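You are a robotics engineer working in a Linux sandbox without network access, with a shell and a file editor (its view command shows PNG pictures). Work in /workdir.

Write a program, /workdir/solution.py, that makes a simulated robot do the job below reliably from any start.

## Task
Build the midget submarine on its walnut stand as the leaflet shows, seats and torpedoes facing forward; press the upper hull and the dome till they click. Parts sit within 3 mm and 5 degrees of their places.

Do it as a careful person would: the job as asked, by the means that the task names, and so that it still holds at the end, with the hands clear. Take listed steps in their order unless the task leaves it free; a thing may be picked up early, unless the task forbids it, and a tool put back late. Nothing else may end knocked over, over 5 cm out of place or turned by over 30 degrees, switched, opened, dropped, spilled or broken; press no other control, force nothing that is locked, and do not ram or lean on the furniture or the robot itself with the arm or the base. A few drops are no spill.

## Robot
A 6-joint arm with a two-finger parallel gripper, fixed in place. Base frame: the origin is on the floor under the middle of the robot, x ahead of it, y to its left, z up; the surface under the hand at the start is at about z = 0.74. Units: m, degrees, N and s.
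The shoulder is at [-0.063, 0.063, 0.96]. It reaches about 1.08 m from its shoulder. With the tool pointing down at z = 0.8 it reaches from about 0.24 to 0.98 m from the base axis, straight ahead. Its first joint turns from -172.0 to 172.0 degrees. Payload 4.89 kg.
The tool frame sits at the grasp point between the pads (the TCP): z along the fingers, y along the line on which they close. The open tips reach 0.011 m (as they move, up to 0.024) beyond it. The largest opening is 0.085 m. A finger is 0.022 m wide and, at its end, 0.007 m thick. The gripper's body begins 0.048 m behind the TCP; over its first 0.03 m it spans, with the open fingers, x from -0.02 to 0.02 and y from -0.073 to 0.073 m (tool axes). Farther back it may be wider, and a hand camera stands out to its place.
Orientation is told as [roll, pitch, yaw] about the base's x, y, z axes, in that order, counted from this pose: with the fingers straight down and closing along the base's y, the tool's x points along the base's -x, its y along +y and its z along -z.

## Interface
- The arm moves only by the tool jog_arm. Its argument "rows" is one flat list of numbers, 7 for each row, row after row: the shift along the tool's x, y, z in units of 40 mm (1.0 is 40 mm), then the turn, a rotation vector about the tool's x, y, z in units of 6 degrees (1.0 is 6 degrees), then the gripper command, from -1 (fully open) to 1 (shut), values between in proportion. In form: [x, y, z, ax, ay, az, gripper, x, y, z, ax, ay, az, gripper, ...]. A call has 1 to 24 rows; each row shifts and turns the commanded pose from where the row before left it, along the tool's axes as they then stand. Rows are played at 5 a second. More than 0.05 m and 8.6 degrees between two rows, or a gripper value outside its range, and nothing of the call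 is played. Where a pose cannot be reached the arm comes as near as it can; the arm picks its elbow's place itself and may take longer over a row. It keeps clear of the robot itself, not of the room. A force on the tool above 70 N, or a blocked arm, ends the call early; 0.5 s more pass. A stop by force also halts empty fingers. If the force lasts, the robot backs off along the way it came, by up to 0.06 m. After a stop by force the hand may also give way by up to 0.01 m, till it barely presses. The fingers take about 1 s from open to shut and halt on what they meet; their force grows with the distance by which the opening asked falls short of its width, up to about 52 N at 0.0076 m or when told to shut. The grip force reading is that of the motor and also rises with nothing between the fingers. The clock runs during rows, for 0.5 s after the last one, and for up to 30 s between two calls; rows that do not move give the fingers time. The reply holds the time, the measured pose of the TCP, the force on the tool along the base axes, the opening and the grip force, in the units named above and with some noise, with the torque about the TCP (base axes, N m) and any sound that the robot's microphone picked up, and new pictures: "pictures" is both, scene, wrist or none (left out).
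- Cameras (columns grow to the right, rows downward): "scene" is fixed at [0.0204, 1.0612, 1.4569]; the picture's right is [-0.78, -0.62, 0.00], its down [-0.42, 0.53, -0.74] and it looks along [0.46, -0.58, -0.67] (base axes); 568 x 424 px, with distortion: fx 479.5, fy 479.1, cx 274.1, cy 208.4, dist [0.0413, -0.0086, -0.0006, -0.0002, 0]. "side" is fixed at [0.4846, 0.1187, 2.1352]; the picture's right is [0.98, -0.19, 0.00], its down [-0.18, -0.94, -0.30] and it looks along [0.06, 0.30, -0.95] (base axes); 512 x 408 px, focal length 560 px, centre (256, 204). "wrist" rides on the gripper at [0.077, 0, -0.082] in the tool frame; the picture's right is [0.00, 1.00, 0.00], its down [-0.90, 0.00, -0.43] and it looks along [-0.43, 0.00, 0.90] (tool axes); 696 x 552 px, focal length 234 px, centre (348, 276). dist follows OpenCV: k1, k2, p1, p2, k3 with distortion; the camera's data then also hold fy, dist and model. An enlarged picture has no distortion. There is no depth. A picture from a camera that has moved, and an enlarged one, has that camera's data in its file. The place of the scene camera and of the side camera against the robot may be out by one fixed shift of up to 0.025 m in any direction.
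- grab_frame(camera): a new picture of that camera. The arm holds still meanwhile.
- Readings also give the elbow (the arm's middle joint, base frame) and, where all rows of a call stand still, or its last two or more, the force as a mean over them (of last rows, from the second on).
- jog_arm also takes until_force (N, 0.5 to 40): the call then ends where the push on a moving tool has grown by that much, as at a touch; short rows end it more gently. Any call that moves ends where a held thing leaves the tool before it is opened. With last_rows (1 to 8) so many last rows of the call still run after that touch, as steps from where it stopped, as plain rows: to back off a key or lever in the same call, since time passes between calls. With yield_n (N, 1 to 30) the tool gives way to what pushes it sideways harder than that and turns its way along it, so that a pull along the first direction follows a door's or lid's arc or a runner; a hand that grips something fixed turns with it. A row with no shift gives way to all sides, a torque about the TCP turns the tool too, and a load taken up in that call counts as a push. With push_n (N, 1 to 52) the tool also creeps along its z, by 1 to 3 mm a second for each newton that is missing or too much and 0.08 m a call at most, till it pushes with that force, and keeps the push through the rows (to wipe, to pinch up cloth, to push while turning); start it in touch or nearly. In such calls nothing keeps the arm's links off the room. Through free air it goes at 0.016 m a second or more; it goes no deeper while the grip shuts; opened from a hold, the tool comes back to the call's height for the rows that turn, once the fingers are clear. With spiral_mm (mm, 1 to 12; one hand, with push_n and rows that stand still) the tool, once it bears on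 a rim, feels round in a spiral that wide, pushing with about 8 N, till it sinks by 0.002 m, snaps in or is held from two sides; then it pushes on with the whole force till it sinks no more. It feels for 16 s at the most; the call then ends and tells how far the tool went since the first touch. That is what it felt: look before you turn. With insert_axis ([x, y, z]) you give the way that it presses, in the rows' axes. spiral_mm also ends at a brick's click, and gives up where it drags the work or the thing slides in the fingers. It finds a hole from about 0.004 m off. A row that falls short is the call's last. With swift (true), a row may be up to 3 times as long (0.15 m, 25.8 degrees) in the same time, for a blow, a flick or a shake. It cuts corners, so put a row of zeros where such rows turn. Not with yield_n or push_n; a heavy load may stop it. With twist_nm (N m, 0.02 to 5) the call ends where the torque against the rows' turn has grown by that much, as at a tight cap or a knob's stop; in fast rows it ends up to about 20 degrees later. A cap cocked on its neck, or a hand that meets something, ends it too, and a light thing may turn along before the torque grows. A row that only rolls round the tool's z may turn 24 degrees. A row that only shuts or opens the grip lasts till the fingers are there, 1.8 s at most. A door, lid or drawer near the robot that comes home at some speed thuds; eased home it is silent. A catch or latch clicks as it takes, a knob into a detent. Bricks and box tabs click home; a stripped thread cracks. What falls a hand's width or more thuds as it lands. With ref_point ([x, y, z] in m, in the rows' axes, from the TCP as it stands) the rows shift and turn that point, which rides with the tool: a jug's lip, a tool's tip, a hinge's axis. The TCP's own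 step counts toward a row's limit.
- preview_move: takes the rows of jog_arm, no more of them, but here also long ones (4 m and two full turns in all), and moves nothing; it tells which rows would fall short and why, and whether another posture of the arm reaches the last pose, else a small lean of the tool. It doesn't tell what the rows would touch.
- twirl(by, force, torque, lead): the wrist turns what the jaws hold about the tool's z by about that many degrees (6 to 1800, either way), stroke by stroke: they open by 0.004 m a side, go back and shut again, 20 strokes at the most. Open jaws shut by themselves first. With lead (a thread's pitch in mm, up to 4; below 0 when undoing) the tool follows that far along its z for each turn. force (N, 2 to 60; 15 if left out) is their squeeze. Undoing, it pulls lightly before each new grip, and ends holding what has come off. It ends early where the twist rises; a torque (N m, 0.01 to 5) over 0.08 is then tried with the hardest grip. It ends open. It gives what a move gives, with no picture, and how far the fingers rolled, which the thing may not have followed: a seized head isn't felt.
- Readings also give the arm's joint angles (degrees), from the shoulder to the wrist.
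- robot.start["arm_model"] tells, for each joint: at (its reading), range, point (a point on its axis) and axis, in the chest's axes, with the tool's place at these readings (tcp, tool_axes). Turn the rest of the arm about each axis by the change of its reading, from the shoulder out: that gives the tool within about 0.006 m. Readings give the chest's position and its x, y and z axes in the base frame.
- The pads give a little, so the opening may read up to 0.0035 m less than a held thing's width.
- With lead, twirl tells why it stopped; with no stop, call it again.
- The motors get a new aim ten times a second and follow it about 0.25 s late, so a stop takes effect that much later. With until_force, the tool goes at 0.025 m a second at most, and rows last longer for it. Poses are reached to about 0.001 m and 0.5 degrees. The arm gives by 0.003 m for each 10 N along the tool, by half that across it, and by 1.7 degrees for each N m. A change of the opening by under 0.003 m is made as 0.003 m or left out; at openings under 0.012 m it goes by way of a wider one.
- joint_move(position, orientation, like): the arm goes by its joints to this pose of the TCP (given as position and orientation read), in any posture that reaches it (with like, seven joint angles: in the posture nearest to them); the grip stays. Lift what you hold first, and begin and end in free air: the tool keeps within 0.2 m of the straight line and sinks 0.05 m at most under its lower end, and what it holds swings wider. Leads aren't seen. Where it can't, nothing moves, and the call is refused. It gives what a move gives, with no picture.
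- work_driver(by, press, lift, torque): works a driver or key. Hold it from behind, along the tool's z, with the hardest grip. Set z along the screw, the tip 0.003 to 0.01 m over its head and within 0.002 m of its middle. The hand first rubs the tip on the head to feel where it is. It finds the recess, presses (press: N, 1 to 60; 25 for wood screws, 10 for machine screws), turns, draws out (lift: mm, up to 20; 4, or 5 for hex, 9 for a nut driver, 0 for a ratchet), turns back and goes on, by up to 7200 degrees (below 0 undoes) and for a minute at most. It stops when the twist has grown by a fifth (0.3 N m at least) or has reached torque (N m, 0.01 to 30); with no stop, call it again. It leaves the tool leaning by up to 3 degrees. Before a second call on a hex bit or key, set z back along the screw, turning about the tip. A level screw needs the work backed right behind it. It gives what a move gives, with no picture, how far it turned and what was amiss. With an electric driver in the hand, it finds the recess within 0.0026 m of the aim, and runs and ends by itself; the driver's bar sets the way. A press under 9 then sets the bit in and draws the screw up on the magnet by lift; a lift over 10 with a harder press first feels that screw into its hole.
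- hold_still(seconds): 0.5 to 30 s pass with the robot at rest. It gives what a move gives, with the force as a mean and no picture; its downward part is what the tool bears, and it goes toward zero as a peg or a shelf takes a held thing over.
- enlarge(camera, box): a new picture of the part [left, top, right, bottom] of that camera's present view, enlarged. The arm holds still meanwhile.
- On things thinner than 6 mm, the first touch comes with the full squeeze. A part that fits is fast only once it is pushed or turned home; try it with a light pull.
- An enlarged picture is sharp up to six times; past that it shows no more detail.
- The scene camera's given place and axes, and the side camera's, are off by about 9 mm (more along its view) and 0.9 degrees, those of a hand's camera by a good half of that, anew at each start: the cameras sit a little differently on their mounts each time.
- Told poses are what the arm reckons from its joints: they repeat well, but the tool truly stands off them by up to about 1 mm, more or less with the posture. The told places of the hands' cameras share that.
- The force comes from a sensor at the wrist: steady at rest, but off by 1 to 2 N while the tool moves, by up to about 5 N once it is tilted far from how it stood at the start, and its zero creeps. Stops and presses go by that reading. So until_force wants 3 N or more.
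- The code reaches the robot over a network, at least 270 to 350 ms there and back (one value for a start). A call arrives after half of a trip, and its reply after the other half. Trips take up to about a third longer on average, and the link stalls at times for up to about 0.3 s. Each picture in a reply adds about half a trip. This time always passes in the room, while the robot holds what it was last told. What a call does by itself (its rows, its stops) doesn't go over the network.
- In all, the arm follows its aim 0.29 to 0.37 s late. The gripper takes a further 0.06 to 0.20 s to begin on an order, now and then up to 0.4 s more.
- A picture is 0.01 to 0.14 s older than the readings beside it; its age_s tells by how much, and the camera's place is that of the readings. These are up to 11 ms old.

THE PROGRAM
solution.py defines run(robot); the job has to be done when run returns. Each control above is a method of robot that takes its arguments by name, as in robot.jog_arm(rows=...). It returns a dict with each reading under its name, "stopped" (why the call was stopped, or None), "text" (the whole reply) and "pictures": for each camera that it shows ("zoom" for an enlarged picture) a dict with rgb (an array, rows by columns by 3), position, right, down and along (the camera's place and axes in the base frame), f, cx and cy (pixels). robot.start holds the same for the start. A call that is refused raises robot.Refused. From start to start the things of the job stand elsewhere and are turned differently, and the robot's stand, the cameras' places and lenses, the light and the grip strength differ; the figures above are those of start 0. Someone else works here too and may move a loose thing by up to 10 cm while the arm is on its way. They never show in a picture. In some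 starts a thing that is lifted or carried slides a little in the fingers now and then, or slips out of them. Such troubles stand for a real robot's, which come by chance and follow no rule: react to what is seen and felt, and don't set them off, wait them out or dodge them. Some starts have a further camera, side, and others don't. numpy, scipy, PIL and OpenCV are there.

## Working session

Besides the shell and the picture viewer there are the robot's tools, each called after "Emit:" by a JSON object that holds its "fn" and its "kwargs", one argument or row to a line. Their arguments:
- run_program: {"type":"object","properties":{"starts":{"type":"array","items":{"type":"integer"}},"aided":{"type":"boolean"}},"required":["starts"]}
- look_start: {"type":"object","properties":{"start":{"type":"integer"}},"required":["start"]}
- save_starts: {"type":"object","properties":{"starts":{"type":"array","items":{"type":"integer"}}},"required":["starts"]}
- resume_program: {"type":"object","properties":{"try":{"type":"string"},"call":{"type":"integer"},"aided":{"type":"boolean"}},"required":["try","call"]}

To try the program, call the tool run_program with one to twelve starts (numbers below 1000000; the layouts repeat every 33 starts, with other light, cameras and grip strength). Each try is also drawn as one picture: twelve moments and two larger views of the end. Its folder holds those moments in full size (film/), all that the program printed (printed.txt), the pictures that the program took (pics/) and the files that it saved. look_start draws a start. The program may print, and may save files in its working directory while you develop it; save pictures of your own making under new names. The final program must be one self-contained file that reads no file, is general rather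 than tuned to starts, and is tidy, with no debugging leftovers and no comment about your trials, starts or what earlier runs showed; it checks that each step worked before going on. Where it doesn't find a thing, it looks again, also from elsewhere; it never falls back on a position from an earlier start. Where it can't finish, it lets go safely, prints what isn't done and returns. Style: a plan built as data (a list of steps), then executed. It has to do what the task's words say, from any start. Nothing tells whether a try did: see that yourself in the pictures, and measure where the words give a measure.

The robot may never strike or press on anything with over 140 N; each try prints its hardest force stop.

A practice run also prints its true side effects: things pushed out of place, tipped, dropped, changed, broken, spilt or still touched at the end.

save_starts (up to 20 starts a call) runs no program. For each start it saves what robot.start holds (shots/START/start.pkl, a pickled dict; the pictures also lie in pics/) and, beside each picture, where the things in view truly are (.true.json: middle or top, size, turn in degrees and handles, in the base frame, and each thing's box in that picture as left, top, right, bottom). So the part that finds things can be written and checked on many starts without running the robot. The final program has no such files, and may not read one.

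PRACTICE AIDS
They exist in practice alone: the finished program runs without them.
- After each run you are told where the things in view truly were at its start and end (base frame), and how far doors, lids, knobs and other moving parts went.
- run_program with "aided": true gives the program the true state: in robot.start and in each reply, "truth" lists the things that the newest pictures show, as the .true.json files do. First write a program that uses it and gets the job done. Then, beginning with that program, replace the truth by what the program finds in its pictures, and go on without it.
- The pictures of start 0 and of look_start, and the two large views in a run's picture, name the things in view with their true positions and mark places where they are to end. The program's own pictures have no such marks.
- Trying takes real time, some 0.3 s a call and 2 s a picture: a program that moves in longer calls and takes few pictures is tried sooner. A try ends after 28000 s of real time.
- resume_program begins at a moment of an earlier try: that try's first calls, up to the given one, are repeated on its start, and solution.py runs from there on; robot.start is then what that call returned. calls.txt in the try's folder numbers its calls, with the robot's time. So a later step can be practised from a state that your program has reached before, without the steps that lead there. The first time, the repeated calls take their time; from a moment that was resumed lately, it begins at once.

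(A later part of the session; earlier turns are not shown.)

```bash
cd /workdir; cat src/00_head.py src/10_geom.py src/20_kit.py
```

```text
"""Builds the midget submarine kit on its walnut stand.

Every part is known as a small solid model. The wrist camera, calibrated against the grid of the
cutting mat, finds each part by fitting that model to its pictures. Lengths are in millimetres.
"""

import itertools
from collections import namedtuple
from functools import cached_property, lru_cache

import cv2
import numpy as np
from scipy.optimize import least_squares
from scipy.spatial import ConvexHull
from scipy.spatial.transform import Rotation


# ---------------------------------------------------------------- frames

X, Y, Z = np.eye(3)


def unit(v):
    v = np.asarray(v, float)
    return v / np.maximum(np.linalg.norm(v, axis=-1, keepdims=True), 1e-12)


def spin(vector):
    """Rotation matrix of a rotation vector in radians."""
    return cv2.Rodrigues(np.asarray(vector, float))[0]


def spin_vector(R):
    return Rotation.from_matrix(R[:3, :3]).as_rotvec()


def frame(R=None, t=(0, 0, 0)):
    T = np.eye(4)
    if R is not None:
        T[:3, :3] = R
    T[:3, 3] = t
    return T


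def shift(*t):
    return frame(None, t if len(t) == 3 else t[0])


def turn(axis, degrees):
    return frame(spin(unit(axis) * np.radians(degrees)))


def inverse(T):
    return frame(T[:3, :3].T, -T[:3, :3].T @ T[:3, 3])


def carry(T, points):
    return np.asarray(points, float) @ T[:3, :3].T + T[:3, 3]


def angle(a, b):
    return np.degrees(np.arccos(np.clip(unit(a) @ unit(b), -1, 1)))


def apart(A, B):
    """Distance and angle between two frames."""
    cosine = (np.sum(A[:3, :3] * B[:3, :3]) - 1) / 2
    return np.linalg.norm(A[:3, 3] - B[:3, 3]), np.degrees(np.arccos(np.clip(cosine, -1, 1)))


def swing(a, b):
    """The shortest rotation that takes direction a to direction b."""
    axis = np.cross(unit(a), unit(b))
    if np.linalg.norm(axis) < 1e-9:
        axis = np.cross(a, X if abs(unit(a)[0]) < 0.9 else Y)
    return turn(axis, angle(a, b))


def about(point, T):
    return shift(point) @ T @ shift(-np.asarray(point, float))


def between(A, B, share):
    R = A[:3, :3] @ spin(spin_vector(A[:3, :3].T @ B[:3, :3]) * share)
    return frame(R, A[:3, 3] + (B[:3, 3] - A[:3, 3]) * share)


# ---------------------------------------------------------------- shapes

def span(value):
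    return (-value, value) if np.isscalar(value) else value


def box(x, y, z, bevel=0.0):
    """Corners of a box; each size is a range or a half width."""
    corners = np.array([(a, b, c) for a in span(x) for b in span(y) for c in span(z)], float)
    if not bevel:
        return corners
    inward = np.sign(corners.mean(0) - corners)
    ball = unit([d for d in itertools.product((0, 1), repeat=3) if any(d)])
    return np.concatenate([corners + inward * bevel * (1 - d) for d in ball])


def lathe(axis, profile, at=(0, 0, 0), sides=24, arc=(0, 360)):
    """Points of a turned body; the profile lists (place along the axis, radius)."""
    u, v = (X, Y) if axis is Z else (Y, Z)
    angles = np.radians(np.linspace(*arc, sides + 1))[:sides if arc[1] - arc[0] == 360 else None]
    ring = np.outer(np.cos(angles), u) + np.outer(np.sin(angles), v)
    return np.concatenate([np.add(at, axis * s + ring * r) for s, r in profile])


def rod(axis, ends, radius, at=(0, 0, 0), sides=24, arc=(0, 360)):
    return lathe(axis, [(s, radius) for s in span(ends)], at, sides, arc)


def prism(axis, outline, ends):
    """An outline drawn along an axis."""
    return np.array([np.insert(np.array(p, float), int(np.argmax(axis)), s)
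                     for p in outline for s in span(ends)])


def mirrored(outline):
    return [(a, side * b) for a, b in outline for side in (1, -1)]


def tapered(x, y, z, lead):
    """A box whose top edges are cut back by the lead: (along x, along y, down)."""
    (x0, x1), (y0, y1), (z0, z1) = span(x), span(y), z
    return np.r_[box(x, y, (z0, z1 - lead[2])),
                 box((x0 + lead[0], x1 - lead[0]), (y0 + lead[1], y1 - lead[1]), (z1, z1))]


class Solid:
    """The convex hull of some points, less the convex holes cut into it."""

    def __init__(self, points, paint, holes=()):
        self.points, self.paint = np.asarray(points, float), PAINT_INDEX[paint]
        self.holes = [Solid(hole, paint) for hole in holes]
        hull = ConvexHull(self.points)
        _, first, face = np.unique(np.round(hull.equations, 4) + 0.0, axis=0,
                                   return_index=True, return_inverse=True)
        self.normals, self.offsets = hull.equations[first, :3], hull.equations[first, 3]
        face = face.ravel()
        self.edges = np.array([(*np.delete(corners, k), face[i], face[j])
                               for i, corners in enumerate(hull.simplices)
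                               for k, j in enumerate(hull.neighbors[i]) if face[i] < face[j]])
        self.triangles = self.points[hull.simplices]
        self.facing = hull.equations[:, :3]
        self.low, self.high = self.points.min(0), self.points.max(0)

    def interval(self, origin, rays):
        """Where rays enter and leave the hull, and through which faces."""
        slope = rays @ self.normals.T
        slope[np.abs(slope) < 1e-9] = 1e-9
        t = -(self.normals @ origin + self.offsets) / slope
        enter, leave = np.where(slope < 0, t, -np.inf), np.where(slope > 0, t, np.inf)
        i, j, rows = enter.argmax(1), leave.argmin(1), np.arange(len(rays))
        return enter[rows, i], leave[rows, j], i, j

    def cast(self, origin, rays):
        near, far, face, _ = self.interval(origin, rays)
        normal = self.normals[face]
        for hole in self.holes:
            start, end, _, face = hole.interval(origin, rays)
            through = (start < near) & (near < end)
            near = np.where(through, end, near)
            normal[through] = -hole.normals[face[through]]
        return np.where((near < far) & (near > 0), near, np.inf), normal

    def clearance(self, points):
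        """How far points lie outside the solid, at least; below zero inside."""
        gap = (points @ self.normals.T + self.offsets).max(1)
        for hole in self.holes:
            gap = np.maximum(gap, -hole.clearance(points))
        return gap


class Shape:
    """A rigid thing made of solids."""

    def __init__(self, solids):
        self.solids = list(solids)
        self.lows = np.array([s.low for s in self.solids])
        self.highs = np.array([s.high for s in self.solids])
        self.low, self.high = self.lows.min(0), self.highs.max(0)
        self.middle = (self.low + self.high) / 2
        points = np.concatenate([s.points for s in self.solids])
        self.corners = points[ConvexHull(points).vertices]
        self.radius = np.linalg.norm(self.corners - self.middle, axis=1).max()

    def cast(self, origin, rays):
        """Depth, paint (-1 for a miss) and normal where unit rays meet the shape."""
        depth, paint = np.full(len(rays), np.inf), np.full(len(rays), -1)
        normal = np.zeros((len(rays), 3))
        centres = (self.lows + self.highs) / 2 - origin
        reach = np.sum((self.highs - self.lows) ** 2, 1) / 4
        close = (centres @ rays.T) ** 2 >= (np.sum(centres ** 2, 1) - reach)[:, None]
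        for solid, chosen in zip(self.solids, close):
            rows = np.flatnonzero(chosen)
            if len(rows):
                t, n = solid.cast(origin, rays[rows])
                nearer = t < depth[rows]
                rows = rows[nearer]
                depth[rows], paint[rows], normal[rows] = t[nearer], solid.paint, n[nearer]
        return depth, paint, normal

    def clearance(self, points, limit=10.0):
        """How far each point lies outside the shape, up to the limit."""
        gap = np.full(len(points), float(limit))
        near = np.flatnonzero(((points > self.low - limit) & (points < self.high + limit)).all(1))
        if len(near):
            points = points[near]
            low, high = points.min(0) - limit, points.max(0) + limit
            for k in np.flatnonzero(((self.highs > low) & (self.lows < high)).all(1)):
                solid = self.solids[k]
                beyond = np.linalg.norm(np.maximum(np.maximum(solid.low - points, points - solid.high), 0), axis=1)
                rows = np.flatnonzero(beyond < limit)
                if len(rows):
                    least = solid.clearance(points[rows])
                    least = np.where(beyond[rows] > 0, np.maximum(least, beyond[rows]), least)
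                    gap[near[rows]] = np.minimum(gap[near[rows]], least)
        return gap

    @cached_property
    def lines(self):
        """Every edge: its two ends, the normals of its faces and whether it belongs to a hole."""
        rows = []
        for solid in self.solids:
            for body in [solid] + solid.holes:
                a, b, left, right = body.edges.T
                rows.append((body.points[a], body.points[b], body.normals[left], body.normals[right],
                             np.full(len(a), body is not solid)))
        return [np.concatenate(column) for column in zip(*rows)]

    def outline(self, eye, spacing):
        """Points on the edges seen from an eye, with the directions along and across each edge."""
        a, b, left, right, hollow = self.lines
        front = np.sum(left * (eye - a), 1) > 0, np.sum(right * (eye - a), 1) > 0
        sharp = np.sum(left * right, 1) < 0.8
        line = np.flatnonzero((front[0] != front[1]) | (sharp & (front[0] | hollow)))
        seen_length = np.linalg.norm(np.cross(b[line] - a[line], unit(a[line] - eye)), axis=1)
        ends = np.cumsum(seen_length)
        marks = np.arange(spacing / 2, ends[-1], spacing)
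        k = np.searchsorted(ends, marks)
        line, share = line[k], 1 - (ends[k] - marks) / seen_length[k]
        points = a[line] + (b[line] - a[line]) * share[:, None]
        along = unit(b[line] - a[line])
        across = unit(np.cross(along, points - eye))
        depth, paint, normal = (v.reshape(2, len(points), *v.shape[1:]) for v in self.cast(
            eye, unit(np.r_[points - 0.12 * across, points + 0.12 * across] - eye)))
        depth = np.minimum(depth, 1e6) - np.linalg.norm(points - eye, axis=1)
        shown = (depth.max(0) > -0.5) & (depth.min(0) > -3) & (depth.min(0) < 3)
        step = np.abs(depth[0] - depth[1]) > 2.5
        crease = np.sum(normal[0] * normal[1], 1) < 0.8
        keep = shown & ((paint[0] != paint[1]) | crease | step) & (paint != PAINT_INDEX["glass"]).all(0)
        return Outline(points[keep], along[keep], across[keep])

    def skin(self, spacing):
        """Points spread over the surface and along its sharp edges."""
        a, b, left, right, _ = self.lines
        points = [np.concatenate([s.points for s in self.solids])]
        for k in np.flatnonzero((np.sum(left * right, 1) < 0.8) & (np.linalg.norm(b - a, axis=1) > spacing)):
            points.append(np.linspace(a[k], b[k], int(np.linalg.norm(b[k] - a[k]) / spacing) + 2))
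        for corners in np.concatenate([s.triangles for s in self.solids]):
            n = int(np.linalg.norm(corners - np.roll(corners, 1, 0), axis=1).max() / spacing) + 1
            i, j = np.triu_indices(n + 1)
            points.append(np.c_[i, j - i, n - j] / n @ corners)
        points = np.concatenate(points)
        points = points[np.abs(self.clearance(points, 1.0)) < 0.05]
        outermost = np.argsort(-np.linalg.norm(points - self.middle, axis=1), kind="stable")
        _, first = np.unique(np.floor(points[outermost] / spacing), axis=0, return_index=True)
        return points[outermost[first]]


Outline = namedtuple("Outline", "points along across")


# ---------------------------------------------------------------- the kit

# Each paint in shade and in full light: brightness, red, blue and the spreads of red and blue,
# on the scales of View.colours.
PAINTS = {
    "mat": ((-0.70, -0.28, -0.11, 0.04, 0.035), (0.25, -0.28, -0.10, 0.035, 0.02)),
    "table": ((0.00, 0.00, -0.02, 0.025, 0.025), (0.90, 0.00, 0.00, 0.015, 0.015)),
    "red": ((-1.07, 0.72, -0.21, 0.10, 0.04), (0.17, 0.73, -0.01, 0.18, 0.04)),
    "blue": ((-1.07, -0.56, 0.30, 0.10, 0.07), (0.21, -0.34, 0.36, 0.09, 0.05)),
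    "green": ((-1.13, -0.42, -0.39, 0.06, 0.04), (0.06, -0.23, -0.26, 0.06, 0.05)),
    "black": ((-1.50, -0.16, -0.04, 0.10, 0.06), (-0.45, -0.02, 0.03, 0.06, 0.04)),
    "orange": ((-0.73, 0.46, -0.60, 0.07, 0.09), (0.35, 0.38, -0.44, 0.03, 0.06)),
    "cream": ((-0.60, 0.03, -0.13, 0.03, 0.04), (0.76, 0.02, -0.08, 0.02, 0.02)),
    "brass": ((-1.20, 0.30, -0.95, 0.20, 0.25), (0.80, 0.10, -0.48, 0.10, 0.16)),
    "steel": ((-0.39, -0.11, -0.08, 0.09, 0.06), (0.77, -0.01, 0.05, 0.06, 0.04)),
    "sky": ((-0.03, -0.19, 0.05, 0.02, 0.02), (0.74, -0.15, 0.08, 0.02, 0.02)),
    "grey": ((-0.30, -0.10, 0.03, 0.03, 0.03), (0.67, -0.05, 0.08, 0.02, 0.02)),
    "slate": ((-0.80, -0.10, 0.06, 0.04, 0.03), (0.12, -0.06, 0.09, 0.02, 0.02)),
    "glass": ((-0.39, -0.21, -0.02, 0.08, 0.05), (0.13, -0.09, 0.04, 0.05, 0.03)),
    "walnut": ((-1.10, 0.28, -0.26, 0.12, 0.07), (0.22, 0.23, -0.08, 0.09, 0.06)),
    "wood": ((-0.50, 0.11, -0.31, 0.04, 0.04), (0.55, 0.14, -0.23, 0.03, 0.03)),
}
PAINT_INDEX = {name: k for k, name in enumerate(PAINTS)}
SIDES = (1, -1)
MAT = (380.0, 180.0, 10.0)  # half length, half width, thickness
GRID = 20.0
POCKET_FLOOR = -12.0
CRADLE_Y = 47.0
HULL = [(-165, 5.2), (-110, 19.5), (-85.5, 24), (110, 24), (130, 22), (148, 17), (160, 10), (165, 3)]


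def pocket_block(half_length, height, paint):
    """The foot by which a fitting stands in the lower hull."""
    return Solid(np.r_[box(half_length, 12.6, (1, height)), box(half_length - 0.8, 11.8, (0, 0))], paint)


def battery():
    yield pocket_block(13.6, 24.4, "red")
    for x, y in itertools.product((-9, -3, 3, 9), (-7, 0, 7)):
        yield Solid(rod(Z, (24.4, 26.8), 1.42, (x, y, 0), 8), "steel")


def motor():
    yield pocket_block(11.6, 13.4, "blue")
    yield Solid(lathe(X, [(-10.55, 9.44), (-9.1, 10.55), (9.1, 10.55), (10.55, 9.44)], (0, 0, 18.55)), "blue")
    for side in SIDES:
        yield Solid(rod(X, 1.1, 10.9, (6 * side, 0, 18.55)), "steel")


def engine():
    yield pocket_block(17.6, 22.3, "green")
    yield Solid(box(16.3, 6.24, (20, 27.7), 1), "green")
    for x in np.arange(-12.5, 13, 5):
        yield Solid(rod(Z, (27.7, 29.8), 1.47, (x, 0, 0), 8), "steel")
        for side in SIDES:
            pipe = np.array([(6.24, 26.9), (10.55, 23.6), (10.55, 22.3), (9.35, 22.3), (6.24, 25.7)])
            yield Solid(prism(X, pipe * (side, 1), (x - 0.65, x + 0.65)), "brass")


def seat():
    yield pocket_block(10.55, 15.6, "black")
    yield Solid(box((-7.1, 9.8), 10.55, (15.3, 20.05), 1.4), "orange")
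    yield Solid(box((-10.85, -5.85), 10.45, (15.3, 28.8), 1.4), "orange")


def bulkhead():
    yield Solid(np.r_[box(2.15, 12.6, (1, 12.35)), box(1.35, 11.8, (0, 0))], "cream")
    yield Solid(rod(X, 2.15, 19.5, (0, 0, 12.35), 10, (0, 180)), "cream")


def mast():
    yield Solid(lathe(Z, [(0, 2.3), (1, 2.85), (13.9, 2.85)], sides=16), "black")
    yield Solid(rod(Z, (13.9, 36), 4.92), "black")
    yield Solid(lathe(Z, [(36, 8), (40, 8), (44, 4)]), "black")


def periscope():
    yield Solid(lathe(Z, [(0, 2.3), (1, 2.85), (13.9, 2.85)], sides=16), "steel")
    yield Solid(lathe(Z, [(13.9, 5.48), (34.5, 5.48), (36, 4.55)]), "steel")
    yield Solid(rod(Z, (36, 62), 2.48, sides=16), "steel")
    yield Solid(lathe(Z, [(62, 3.6), (68.5, 3.6), (70, 2.6)], sides=16), "steel")


def dome():
    yield Solid(rod(Z, (0, 9), 10.9, sides=32), "black", [rod(Z, (-0.1, 7), 7.4)])
    yield Solid(lathe(Z, [(9, 10.87), (14.1, 9.55), (17.9, 6.2), (20.85, 1.9)], sides=32), "sky")


def fin():
    yield Solid(box(14, 6.45, (0, 10.7)), "grey", [box(9.5, 3.5, (-0.1, 7.5))])
    yield Solid(prism(Y, [(-14, 10.7), (14, 10.7), (-2.9, 33.7), (-14, 33.7)], 1.86), "grey")


def propeller():
    yield Solid(rod(X, 6, 14.9, sides=32), "brass", [rod(X, 6.1, 12.9, sides=32)])
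    yield Solid(rod(X, 6, 4.7, sides=16), "brass", [rod(X, 6.1, 2.8, sides=16)])


def tower():
    plan = mirrored([(-40.4, 4.3), (-28, 12), (-8, 15), (24, 15), (37.1, 9.9), (42, 3)])
    holes = [rod(Z, (17.5, 32), 3.4, (28 * side, 0, 0), 16) for side in SIDES]
    yield Solid(prism(Z, plan, (0, 31.85)), "grey", holes + [box(20.5, 5.5, (-0.1, 7.5))])
    yield Solid(lathe(Z, [(31.85, 6.95), (36.6, 6.95), (38, 6)]), "slate")


def casing():
    plan = mirrored([(-30.85, 8.93), (9, 8.93), (30.85, 1.9)])
    yield Solid(prism(Z, plan, (0, 12.6)), "slate", [box(15.5, 4.5, (-0.1, 7.5))])
    yield Solid(rod(Z, (12.6, 12.9), 3.6, (-14.5, 0, 0), 16), "brass")


def nameplate():
    yield Solid(box(35.05, 1.83, (0, 21.9)), "brass")


def torpedo():
    yield Solid(lathe(X, [(-92.5, 1.5), (-66.8, 7.15), (-52.6, 9.08), (65.8, 9.08)]), "grey")
    yield Solid(lathe(X, [(65.8, 9.08), (80.6, 8.94), (89.2, 8.03), (96.3, 6.03), (101.3, 2.8)]), "red")
    yield Solid(rod(X, (-99.6, -92.5), 9.05), "grey")


def lower_hull():
    yield Solid(lathe(X, HULL, sides=12, arc=(180, 360)), "slate", [box((-83, 108), 13, (POCKET_FLOOR, 0.1))])
    yield Solid(box((-60, 80), 7.6, (-34, -20)), "slate")
    yield Solid(rod(X, (-180, -164), 2, (0, 0, -2.1), 12), "steel")
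    for x in (-100, 125):
        yield Solid(lathe(Z, [(0, 3), (5.5, 3), (7, 2)], (x, 0, 0), 12), "slate")
    for x in (-57.5, -18.5, -10.5, 14.5, 39.5, 47.5, 78.5):
        yield Solid(tapered((x - 1.5, x + 1.5), 13, (POCKET_FLOOR, 0), (0.75, 0, 1.2)), "cream")
    for x in (-40, 60):
        yield Solid(box((x - 3, x + 3), 59.4, (-28, -24.4)), "slate")
        yield Solid(box((x - 3, x + 3), 19.4, (-24.4, -14)), "slate")
        for y in np.outer(SIDES, (CRADLE_Y - 10.95, CRADLE_Y + 10.95)).ravel():
            yield Solid(tapered((x - 3, x + 3), (y - 1.5, y + 1.5), (-24.4, -13.75), (0.8, 0.8, 1.5)), "slate")


def upper_hull():
    def shell(profile, paint):
        return Solid(lathe(X, profile, sides=12, arc=(0, 180)), paint)

    yield shell(HULL[:3] + [(-82.8, 24)], "grey")
    yield shell([(108.3, 24)] + HULL[3:], "grey")
    yield shell([(-82.8, 23.7), (108.3, 23.7)], "glass")
    for x in (-14.3, 43.6):
        yield shell([(x - 1.6, 24.6), (x + 1.6, 24.6)], "grey")
    yield Solid(prism(X, [(-12, 20.9), (12, 20.9), (-6.2, 23.3), (6.2, 23.3), (0, 24.1)], (-82.8, 108.3)), "grey")
    yield Solid(box((-70, 122), 9, (20, 26.8)), "grey")
    yield Solid(box((-151.8, -118.4), 5.6, (3, 18)), "grey")
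    for x, y, z in (((-8, 32), 5, (26.8, 33.8)), ((75, 105), 4, (26.8, 33.8)), ((-144, -126), 2.9, (18, 25))):
        yield Solid(tapered(x, y, z, (1, 1, 1.3)), "slate")


def stand():
    yield Solid(box(125, (-22, 85), (0, 17.5), 2), "walnut")
    yield Solid(box(39.8, (-18.3, -6.3), (17.5, 22.8)), "walnut", [box(36.3, (-14.85, -9.75), (17.4, 23))])
    for pillar in ((-66, -40.3), (60.1, 85.9)):
        yield Solid(box(pillar, (28.1, 51.9), (17.5, 45.8)), "brass", [box((-60.4, 80.4), (31.6, 48.4), (37.8, 46))])


def tip_depth(opening):
    """How far the finger tips reach beyond the TCP."""
    return np.sqrt(57.5 ** 2 - (opening / 2 - 5.7) ** 2) - 33


CAMERA_MOUNT = frame(np.array([(0, 1, 0), (-0.903, 0, -0.4297), (-0.4297, 0, 0.903)]).T, (76.9, 0, -82.2))


@lru_cache(maxsize=None)
def gripper(opening):
    """The hand in the tool's frame; its first two solids are the pads."""
    def pivot(y, z, radius=5.0):
        return [(y + radius * np.cos(a), z + radius * np.sin(a)) for a in np.arange(8) * np.pi / 4]

    y, tip = opening / 2, tip_depth(opening)
    crank = 0.508 - np.arcsin((y - 5.7) / 57.5)
    knuckle = pivot(30.6 + 32.1 * np.cos(crank), -83.5 + 32.1 * np.sin(crank))
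    inner, outer = pivot(y + 7.5, tip - 44.5), pivot(y + 25.5, tip - 51)
    links = [([(y, tip), (y + 7.5, tip), (y, tip - 37.5), (y + 7.5, tip - 37.5)], 11),
             ([(y + 7.5, tip - 8), (y + 12.5, tip - 9), (y + 13.5, tip - 19)] + inner + outer, 7.5),
             (outer + knuckle, 13.5), (inner + pivot(13.2, -77.5, 6), 17.5)]
    bodies = [prism(X, np.array(outline) * (side, 1), half) for outline, half in links for side in SIDES]
    bodies += [rod(Z, (-290, -105), 40, sides=12), np.r_[rod(Z, (-105, -105), 38, sides=12), box(19, 30, (-64, -64))],
               box((-60, -33), 17, (-123, -78)), carry(CAMERA_MOUNT, box(17, 17, (-30, -8))),
               prism(Y, [(30, -122), (30, -138), (85, -92), (85, -108)], 8)]
    return Shape(Solid(points, "black") for points in bodies)
```

```bash
cd /workdir; cat src/30_arm.py src/40_camera.py
```

```text
# ---------------------------------------------------------------- the arm

DOWN = np.diag([-1.0, 1.0, -1.0])
FULL_OPENING = 85.0
ROWS_PER_CALL = 24


class Trouble(Exception):
    """Something that keeps the present step from going on as planned."""


class Linkage:
    """The arm's geometry in the posture that it starts in."""

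    def __init__(self, start):
        model = start["arm_model"]
        joints = [k for k, axis in enumerate(model["axis"]) if any(axis)]
        axis = np.array(model["axis"])[joints]
        *point, tcp = 1000 * (np.r_[np.array(model["point"])[joints], [model["tcp"]]] + start["chest position"])
        self.limits = np.array(model["range"])[joints]
        self.shoulder = point[0]
        self.side = (point[4] - point[0]) @ axis[1]
        self.upper, self.fore = (np.linalg.norm(np.cross(point[k + 1] - point[k], axis[1])) for k in (1, 2))
        self.wrist = (point[4] - point[5]) @ axis[4]
        self.hand = (tcp - point[4]) @ axis[5]

    def solve(self, poses):
        """For a stack of tool poses: joint angles, reach to spare and the middles of the wrist's housings."""
        x, y, z, tcp = np.moveaxis(poses[:, :3], 2, 0)
        hub = tcp - self.hand * z
        flat = (hub - self.shoulder)[:, :2]
        radius = np.maximum(np.linalg.norm(flat, axis=1), self.side + 1)
        base = np.arctan2(flat[:, 1], flat[:, 0]) - np.arcsin(self.side / radius)
        ahead = np.c_[np.cos(base), np.sin(base), 0 * base]
        left = np.cross(Z, ahead)
        back = unit(np.cross(left, z))
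        knee = hub + self.wrist * back
        out, up = np.sum((knee - self.shoulder) * ahead, 1), knee[:, 2] - self.shoulder[2]
        stretch = np.hypot(out, up)
        cosine = (stretch ** 2 - self.upper ** 2 - self.fore ** 2) / (2 * self.upper * self.fore)
        elbow = np.arccos(np.clip(cosine, -1, 1))
        lift = np.arctan2(out, up) - np.arctan2(self.fore * np.sin(elbow), self.upper + self.fore * np.cos(elbow))
        slant = np.arctan2(-np.sum(back * ahead, 1), -back[:, 2])
        angles = np.degrees(np.c_[base, lift, elbow, lift + elbow + np.pi / 2 - slant,
                                  np.arccos(np.clip(np.sum(z * left, 1), -1, 1)),
                                  np.arctan2(-np.sum(back * y, 1), np.sum(back * x, 1))])
        return angles, self.upper + self.fore - stretch, np.stack([hub, knee, knee - 0.95 * self.side * left], 1)

    def reaches(self, poses, spare=4.0):
        angles, slack, _ = self.solve(poses)
        within = ((angles > self.limits[:, 0] + 4) & (angles < self.limits[:, 1] - 4)).all(1)
        return within & (slack > spare) & (np.abs(angles[:, 4] - 90) < 72)

    def blend(self, A, B, shares):
        """Poses on the straight line from A to B that turn the way the wrist's joints do."""
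        a, b = self.solve(np.array([A, B]))[0]
        poses = []
        for share in shares:
            base, lift, elbow, bend, yaw, roll = a + (b - a) * share
            pose = (turn(Z, base) @ turn(Y, lift + elbow - bend) @ turn(X, 90 - yaw)
                    @ frame(DOWN) @ turn(Z, roll))
            pose[:3, 3] = A[:3, 3] + (B[:3, 3] - A[:3, 3]) * share
            poses.append(pose)
        return poses


class Arm:
    """Moves the tool through poses and keeps the newest readings."""

    def __init__(self, robot):
        self.robot, self.linkage = robot, Linkage(robot.start)
        self.note(robot.start)
        self.asked = self.opening

    def note(self, reply):
        R = Rotation.from_euler("xyz", reply["orientation"], degrees=True).as_matrix() @ DOWN
        self.pose = frame(R, 1000 * np.array(reply["position"]))
        self.opening = 1000 * reply["opening"]
        self.force = np.array(reply["wrist_force"])
        self.reply = reply
        return reply

    def line(self, A, B, step=45.0, degrees=8.0):
        """The poses after A on the way to B, a row apart."""
        a, b = self.linkage.solve(np.array([A, B]))[0]
        count = max(1, int(np.ceil(max(apart(A, B)[0] / step, np.abs(b - a)[4:].max() / degrees))))
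        while True:
            poses = self.linkage.blend(A, B, np.arange(1, count + 1) / count)
            if max(apart(P, Q)[1] for P, Q in zip([A] + poses, poses)) <= degrees:
                return poses
            count += 1

    def play(self, poses, rest=0, **options):
        """Sends poses as rows, each told from the one before."""
        poses = [self.pose, *poses]
        poses += poses[-1:] * rest
        grip = float(np.clip(1 - 2 * self.asked / FULL_OPENING, -1, 1))
        steps = [inverse(A) @ B for A, B in zip(poses, poses[1:])]
        rows = [[*step[:3, 3] / 40, *np.degrees(spin_vector(step)) / 6, grip] for step in steps]
        for first in range(0, len(rows), ROWS_PER_CALL):
            chunk = np.ravel(rows[first:first + ROWS_PER_CALL]).tolist()
            if self.note(self.robot.jog_arm(rows=chunk, **options))["stopped"]:
                break
        return self.reply

    def move(self, *goals, step=45.0, rest=1):
        """Goes through free air, from goal to goal."""
        poses = [self.pose]
        for goal in goals:
            poses += self.line(poses[-1], goal, step)
        stopped = self.play(poses[1:], rest)["stopped"]
        distance, degrees = apart(self.pose, goals[-1])
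        if stopped or distance > 8 or degrees > 3:
            raise Trouble(stopped or "the arm fell short of its aim")


# ---------------------------------------------------------------- the camera

TABLE_HEIGHT = 740.0


def colour_cast(rgb):
    """The logarithmic tint of a picture's brightest surfaces, which are taken to be white."""
    colours = np.log(cv2.blur(rgb, (5, 5))[::4, ::4].reshape(-1, 3) + 6.0)
    colours = colours[colours.max(1) < np.log(256)]
    white = np.median(colours[colours.sum(1) >= np.percentile(colours.sum(1), 88)], axis=0)
    return (white - white.mean()).astype(np.float32)


class View:
    """A picture with the pose of the camera that took it."""

    def __init__(self, picture, cast=None):
        self.rgb, self.f = picture["rgb"], picture["f"]
        self.cast = colour_cast(self.rgb) if cast is None else cast
        self.centre = np.array([picture["cx"], picture["cy"]]) - 0.5
        self.size = np.array(self.rgb.shape[1::-1])
        self.pose = frame(np.array([picture["right"], picture["down"], picture["along"]]).T,
                          1000 * np.array(picture["position"]))
        self.tool = self.opening = None

    @property
    def eye(self):
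        return self.pose[:3, 3]

    def project(self, points):
        local = (points - self.eye) @ self.pose[:3, :3]
        return local[..., :2] / np.maximum(local[..., 2:], 1.0) * self.f + self.centre

    def shows(self, pixels, margin=1):
        return ((pixels >= margin) & (pixels <= self.size - 1 - margin)).all(-1)

    def rays(self, pixels):
        slopes = (pixels - self.centre) / self.f
        return unit(np.concatenate([slopes, np.ones_like(slopes[..., :1])], -1) @ self.pose[:3, :3].T)

    def on_level(self, pixels, height):
        rays = self.rays(pixels)
        return self.eye + rays * ((height - self.eye[2]) / np.minimum(rays[..., 2:], -1e-3))

    @cached_property
    def tones(self):
        """Logarithmic colours with the cast taken out."""
        rgb = cv2.GaussianBlur(self.rgb.astype(np.float32), (0, 0), 0.9)
        tones = np.log(rgb + 6) - self.cast
        glare = (rgb.max(2) > 251) & (rgb.min(2) > 170)
        tones[glare] = tones[glare].max(1, keepdims=True)
        return tones

    @cached_property
    def shades(self):
        """Colours on a scale where the grain is about even."""
        return cv2.GaussianBlur(np.sqrt(self.rgb + np.float32(4)), (0, 0), 0.8)

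    @cached_property
    def greenness(self):
        """One where the picture has the hue of the cutting mat, else zero."""
        red, green, blue = np.moveaxis(self.tones, 2, 0)
        return ((green - red > 0.1) & (green - blue > 0.02) & (blue - red > 0.03)).astype(np.float32)

    @cached_property
    def colours(self):
        """Red and blue against green, and the brightness against that of the mat, all logarithmic."""
        red, green, blue = np.moveaxis(self.tones, 2, 0)
        light, mat = (red + green + blue) / 3, self.greenness > 0
        level = np.percentile(light[mat], 60) if mat.mean() > 0.04 else np.percentile(light, 80) - 0.65
        return np.dstack([red - green, blue - green, light - level])


def sample(image, pixels):
    """An image's values at any array of pixel places."""
    flat = pixels.reshape(-1, 2).astype(np.float32)
    padded = np.zeros((len(flat) // 1024 + 1, 1024, 2), np.float32)
    padded.reshape(-1, 2)[:len(flat)] = flat
    values = cv2.remap(image, padded, None, cv2.INTER_LINEAR, borderMode=cv2.BORDER_REPLICATE)
    return values.reshape(-1, *image.shape[2:])[:len(flat)].reshape(*pixels.shape[:-1], *image.shape[2:])


class Camera:
    """The wrist camera."""

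    def __init__(self, arm):
        self.arm, self.mount = arm, CAMERA_MOUNT
        self.lens = View(arm.robot.start["pictures"]["wrist"])

    def stance(self, target, heading, slant, distance, rise=20.0):
        """The tool pose that shows a target from a heading, this far above the picture's middle."""
        bearing = turn(Z, heading)
        sight = carry(bearing @ turn(Y, -slant), -Z)
        lean = angle(CAMERA_MOUNT[:3, 2], Z)
        pose = bearing @ turn(Y, lean - slant - rise) @ frame(DOWN)
        pose[:3, 3] = target - sight * distance - pose[:3, :3] @ self.mount[:3, 3]
        return pose

    def shoot(self, corner=(0, 0), zoom=1.0):
        """A picture of a part of the present view, enlarged."""
        size = np.round(self.lens.size / zoom)
        corner = np.clip(np.round(corner), 0, self.lens.size - size)
        reply = self.arm.robot.enlarge(camera="wrist", box=[int(v) for v in (*corner, *(corner + size))])
        view = View(reply["pictures"]["zoom"], self.lens.cast)
        view.pose, view.tool, view.opening = self.arm.pose @ self.mount, self.arm.pose, self.arm.opening
        return view

    def frame_up(self, points, most=6.0):
        """A picture enlarged as far as still shows these points."""
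        self.lens.pose = self.arm.pose @ self.mount
        pixels = np.clip(self.lens.project(points), 0, self.lens.size)
        zoom = np.clip((self.lens.size / (np.ptp(pixels, axis=0) + 8)).min(), 1, most)
        return self.shoot((pixels.min(0) + pixels.max(0) - self.lens.size / zoom) / 2, zoom)


def rough_mat(views):
    """The mat's frame to a few centimetres: where its rectangle covers the most green."""
    height, cell = TABLE_HEIGHT + MAT[2], 10.0
    ground = np.stack(np.meshgrid(np.arange(-600, 1400, cell), np.arange(-1300, 1300, cell), [height]), -1)[:, :, 0]
    votes = np.zeros(ground.shape[:2], np.float32)
    for view in views:
        pixels = view.project(ground)
        votes += view.shows(pixels) * (sample(view.greenness, pixels) - 0.1)
    offsets = np.stack(np.meshgrid(*[np.arange(-430, 431, cell)] * 2, [0]), -1)[:, :, 0]
    trials = []
    for yaw in range(0, 180, 3):
        inside = (np.abs(carry(turn(Z, -yaw), offsets)[..., :2]) <= MAT[:2]).all(-1)
        cover = cv2.filter2D(votes, -1, (inside / inside.sum()).astype(np.float32))
        trials.append((cover.max(), shift(ground.reshape(-1, 3)[cover.argmax()]) @ turn(Z, yaw)))
    cover, mat = max(trials, key=lambda trial: trial[0])
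    if cover < 0.15:
        raise Trouble("the mat is not in sight")
    return mat if mat[:2, 1] @ mat[:2, 3] > 0 else mat @ turn(Z, 180)


def line_marks(view, mat, reach, rim):
    """Pixels on the mat's rim or grid lines, with the axis across each line and its place on that axis."""
    spots = np.array([(axis, place, along) for axis in (0, 1)
                      for place in (span(MAT[axis]) if rim else np.arange(GRID - MAT[axis], MAT[axis], GRID))
                      for along in np.arange(GRID / 2 - MAT[1 - axis], MAT[1 - axis], GRID)])
    axis, place = spots[:, 0].astype(int), spots[:, 1]
    across, along = np.eye(3)[axis], np.eye(3)[1 - axis]
    middles = across * place[:, None] + along * spots[:, 2:]
    across = across * np.where(place < 0, -1, 1)[:, None]
    world = carry(mat, middles)
    seen = view.shows(view.project(world), 12) & (np.linalg.norm(world - view.eye, axis=1) < 450)
    axis, place, across, along, middles = (v[seen] for v in (axis, place, across, along, middles))
    steps = np.arange(-reach - 1.5, reach + 1.51, 0.1)
    pixels = view.project(carry(mat, middles[:, None, None] + across[:, None, None] * steps[:, None, None]
                                + along[:, None, None] * np.arange(-4, 4.1, 2)[:, None]))
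    green, rows = sample(view.greenness, pixels).mean(2), np.arange(len(axis))
    if rim:
        best = np.cumsum(green - 0.4, axis=1).argmax(1)
        clear = (best > 15) & (best < len(steps) - 15) & view.shows(pixels[rows, best, 0], 6)
    else:
        light = sample(view.tones, pixels).mean((2, 3))
        best = 15 + (2 * light[:, 15:-15] - light[:, :-30] - light[:, 30:]).argmax(1)
        contrast = light[rows, best] - np.maximum(light[rows, best - 15], light[rows, best + 15])
        clear = (contrast > 0.03) & (green.mean(1) > 0.7)
    return view.project(carry(mat, middles + across * steps[best, None]))[clear], axis[clear], place[clear]


def calibrate(wide, close, mat):
    """The camera's true mount and the mat's frame, from the mat's rim and then from its grid."""
    def unpack(x):
        mount = CAMERA_MOUNT @ frame(spin(x[:3] / 200), x[3:6])
        for view in wide + close:
            view.pose = view.tool @ mount
        return mount, mat @ shift(x[6:9]) @ turn(Z, x[9] / 5)

    def errors(x):
        guess = unpack(x)[1]
        found = [carry(inverse(guess), view.on_level(pixels, guess[2, 3]))[np.arange(len(axis)), axis] - place
                 for view, (pixels, axis, place) in zip(views, marks)]
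        return np.concatenate(found + [x[:6] * reach / 100])

    x = np.zeros(10)
    for views, reach in ((wide, 50), (wide, 20), (wide, 8), (close, 5), (close, 2.5), (close, 1.5)):
        marks = [line_marks(view, unpack(x)[1], reach, rim=views is wide) for view in views]
        x = least_squares(errors, x, loss="cauchy", f_scale=reach / 7).x
    left = np.abs(errors(x))
    if len(left) < 300 or np.median(left) > 0.3:
        raise Trouble("the camera could not be calibrated on the mat")
    return unpack(x)
```

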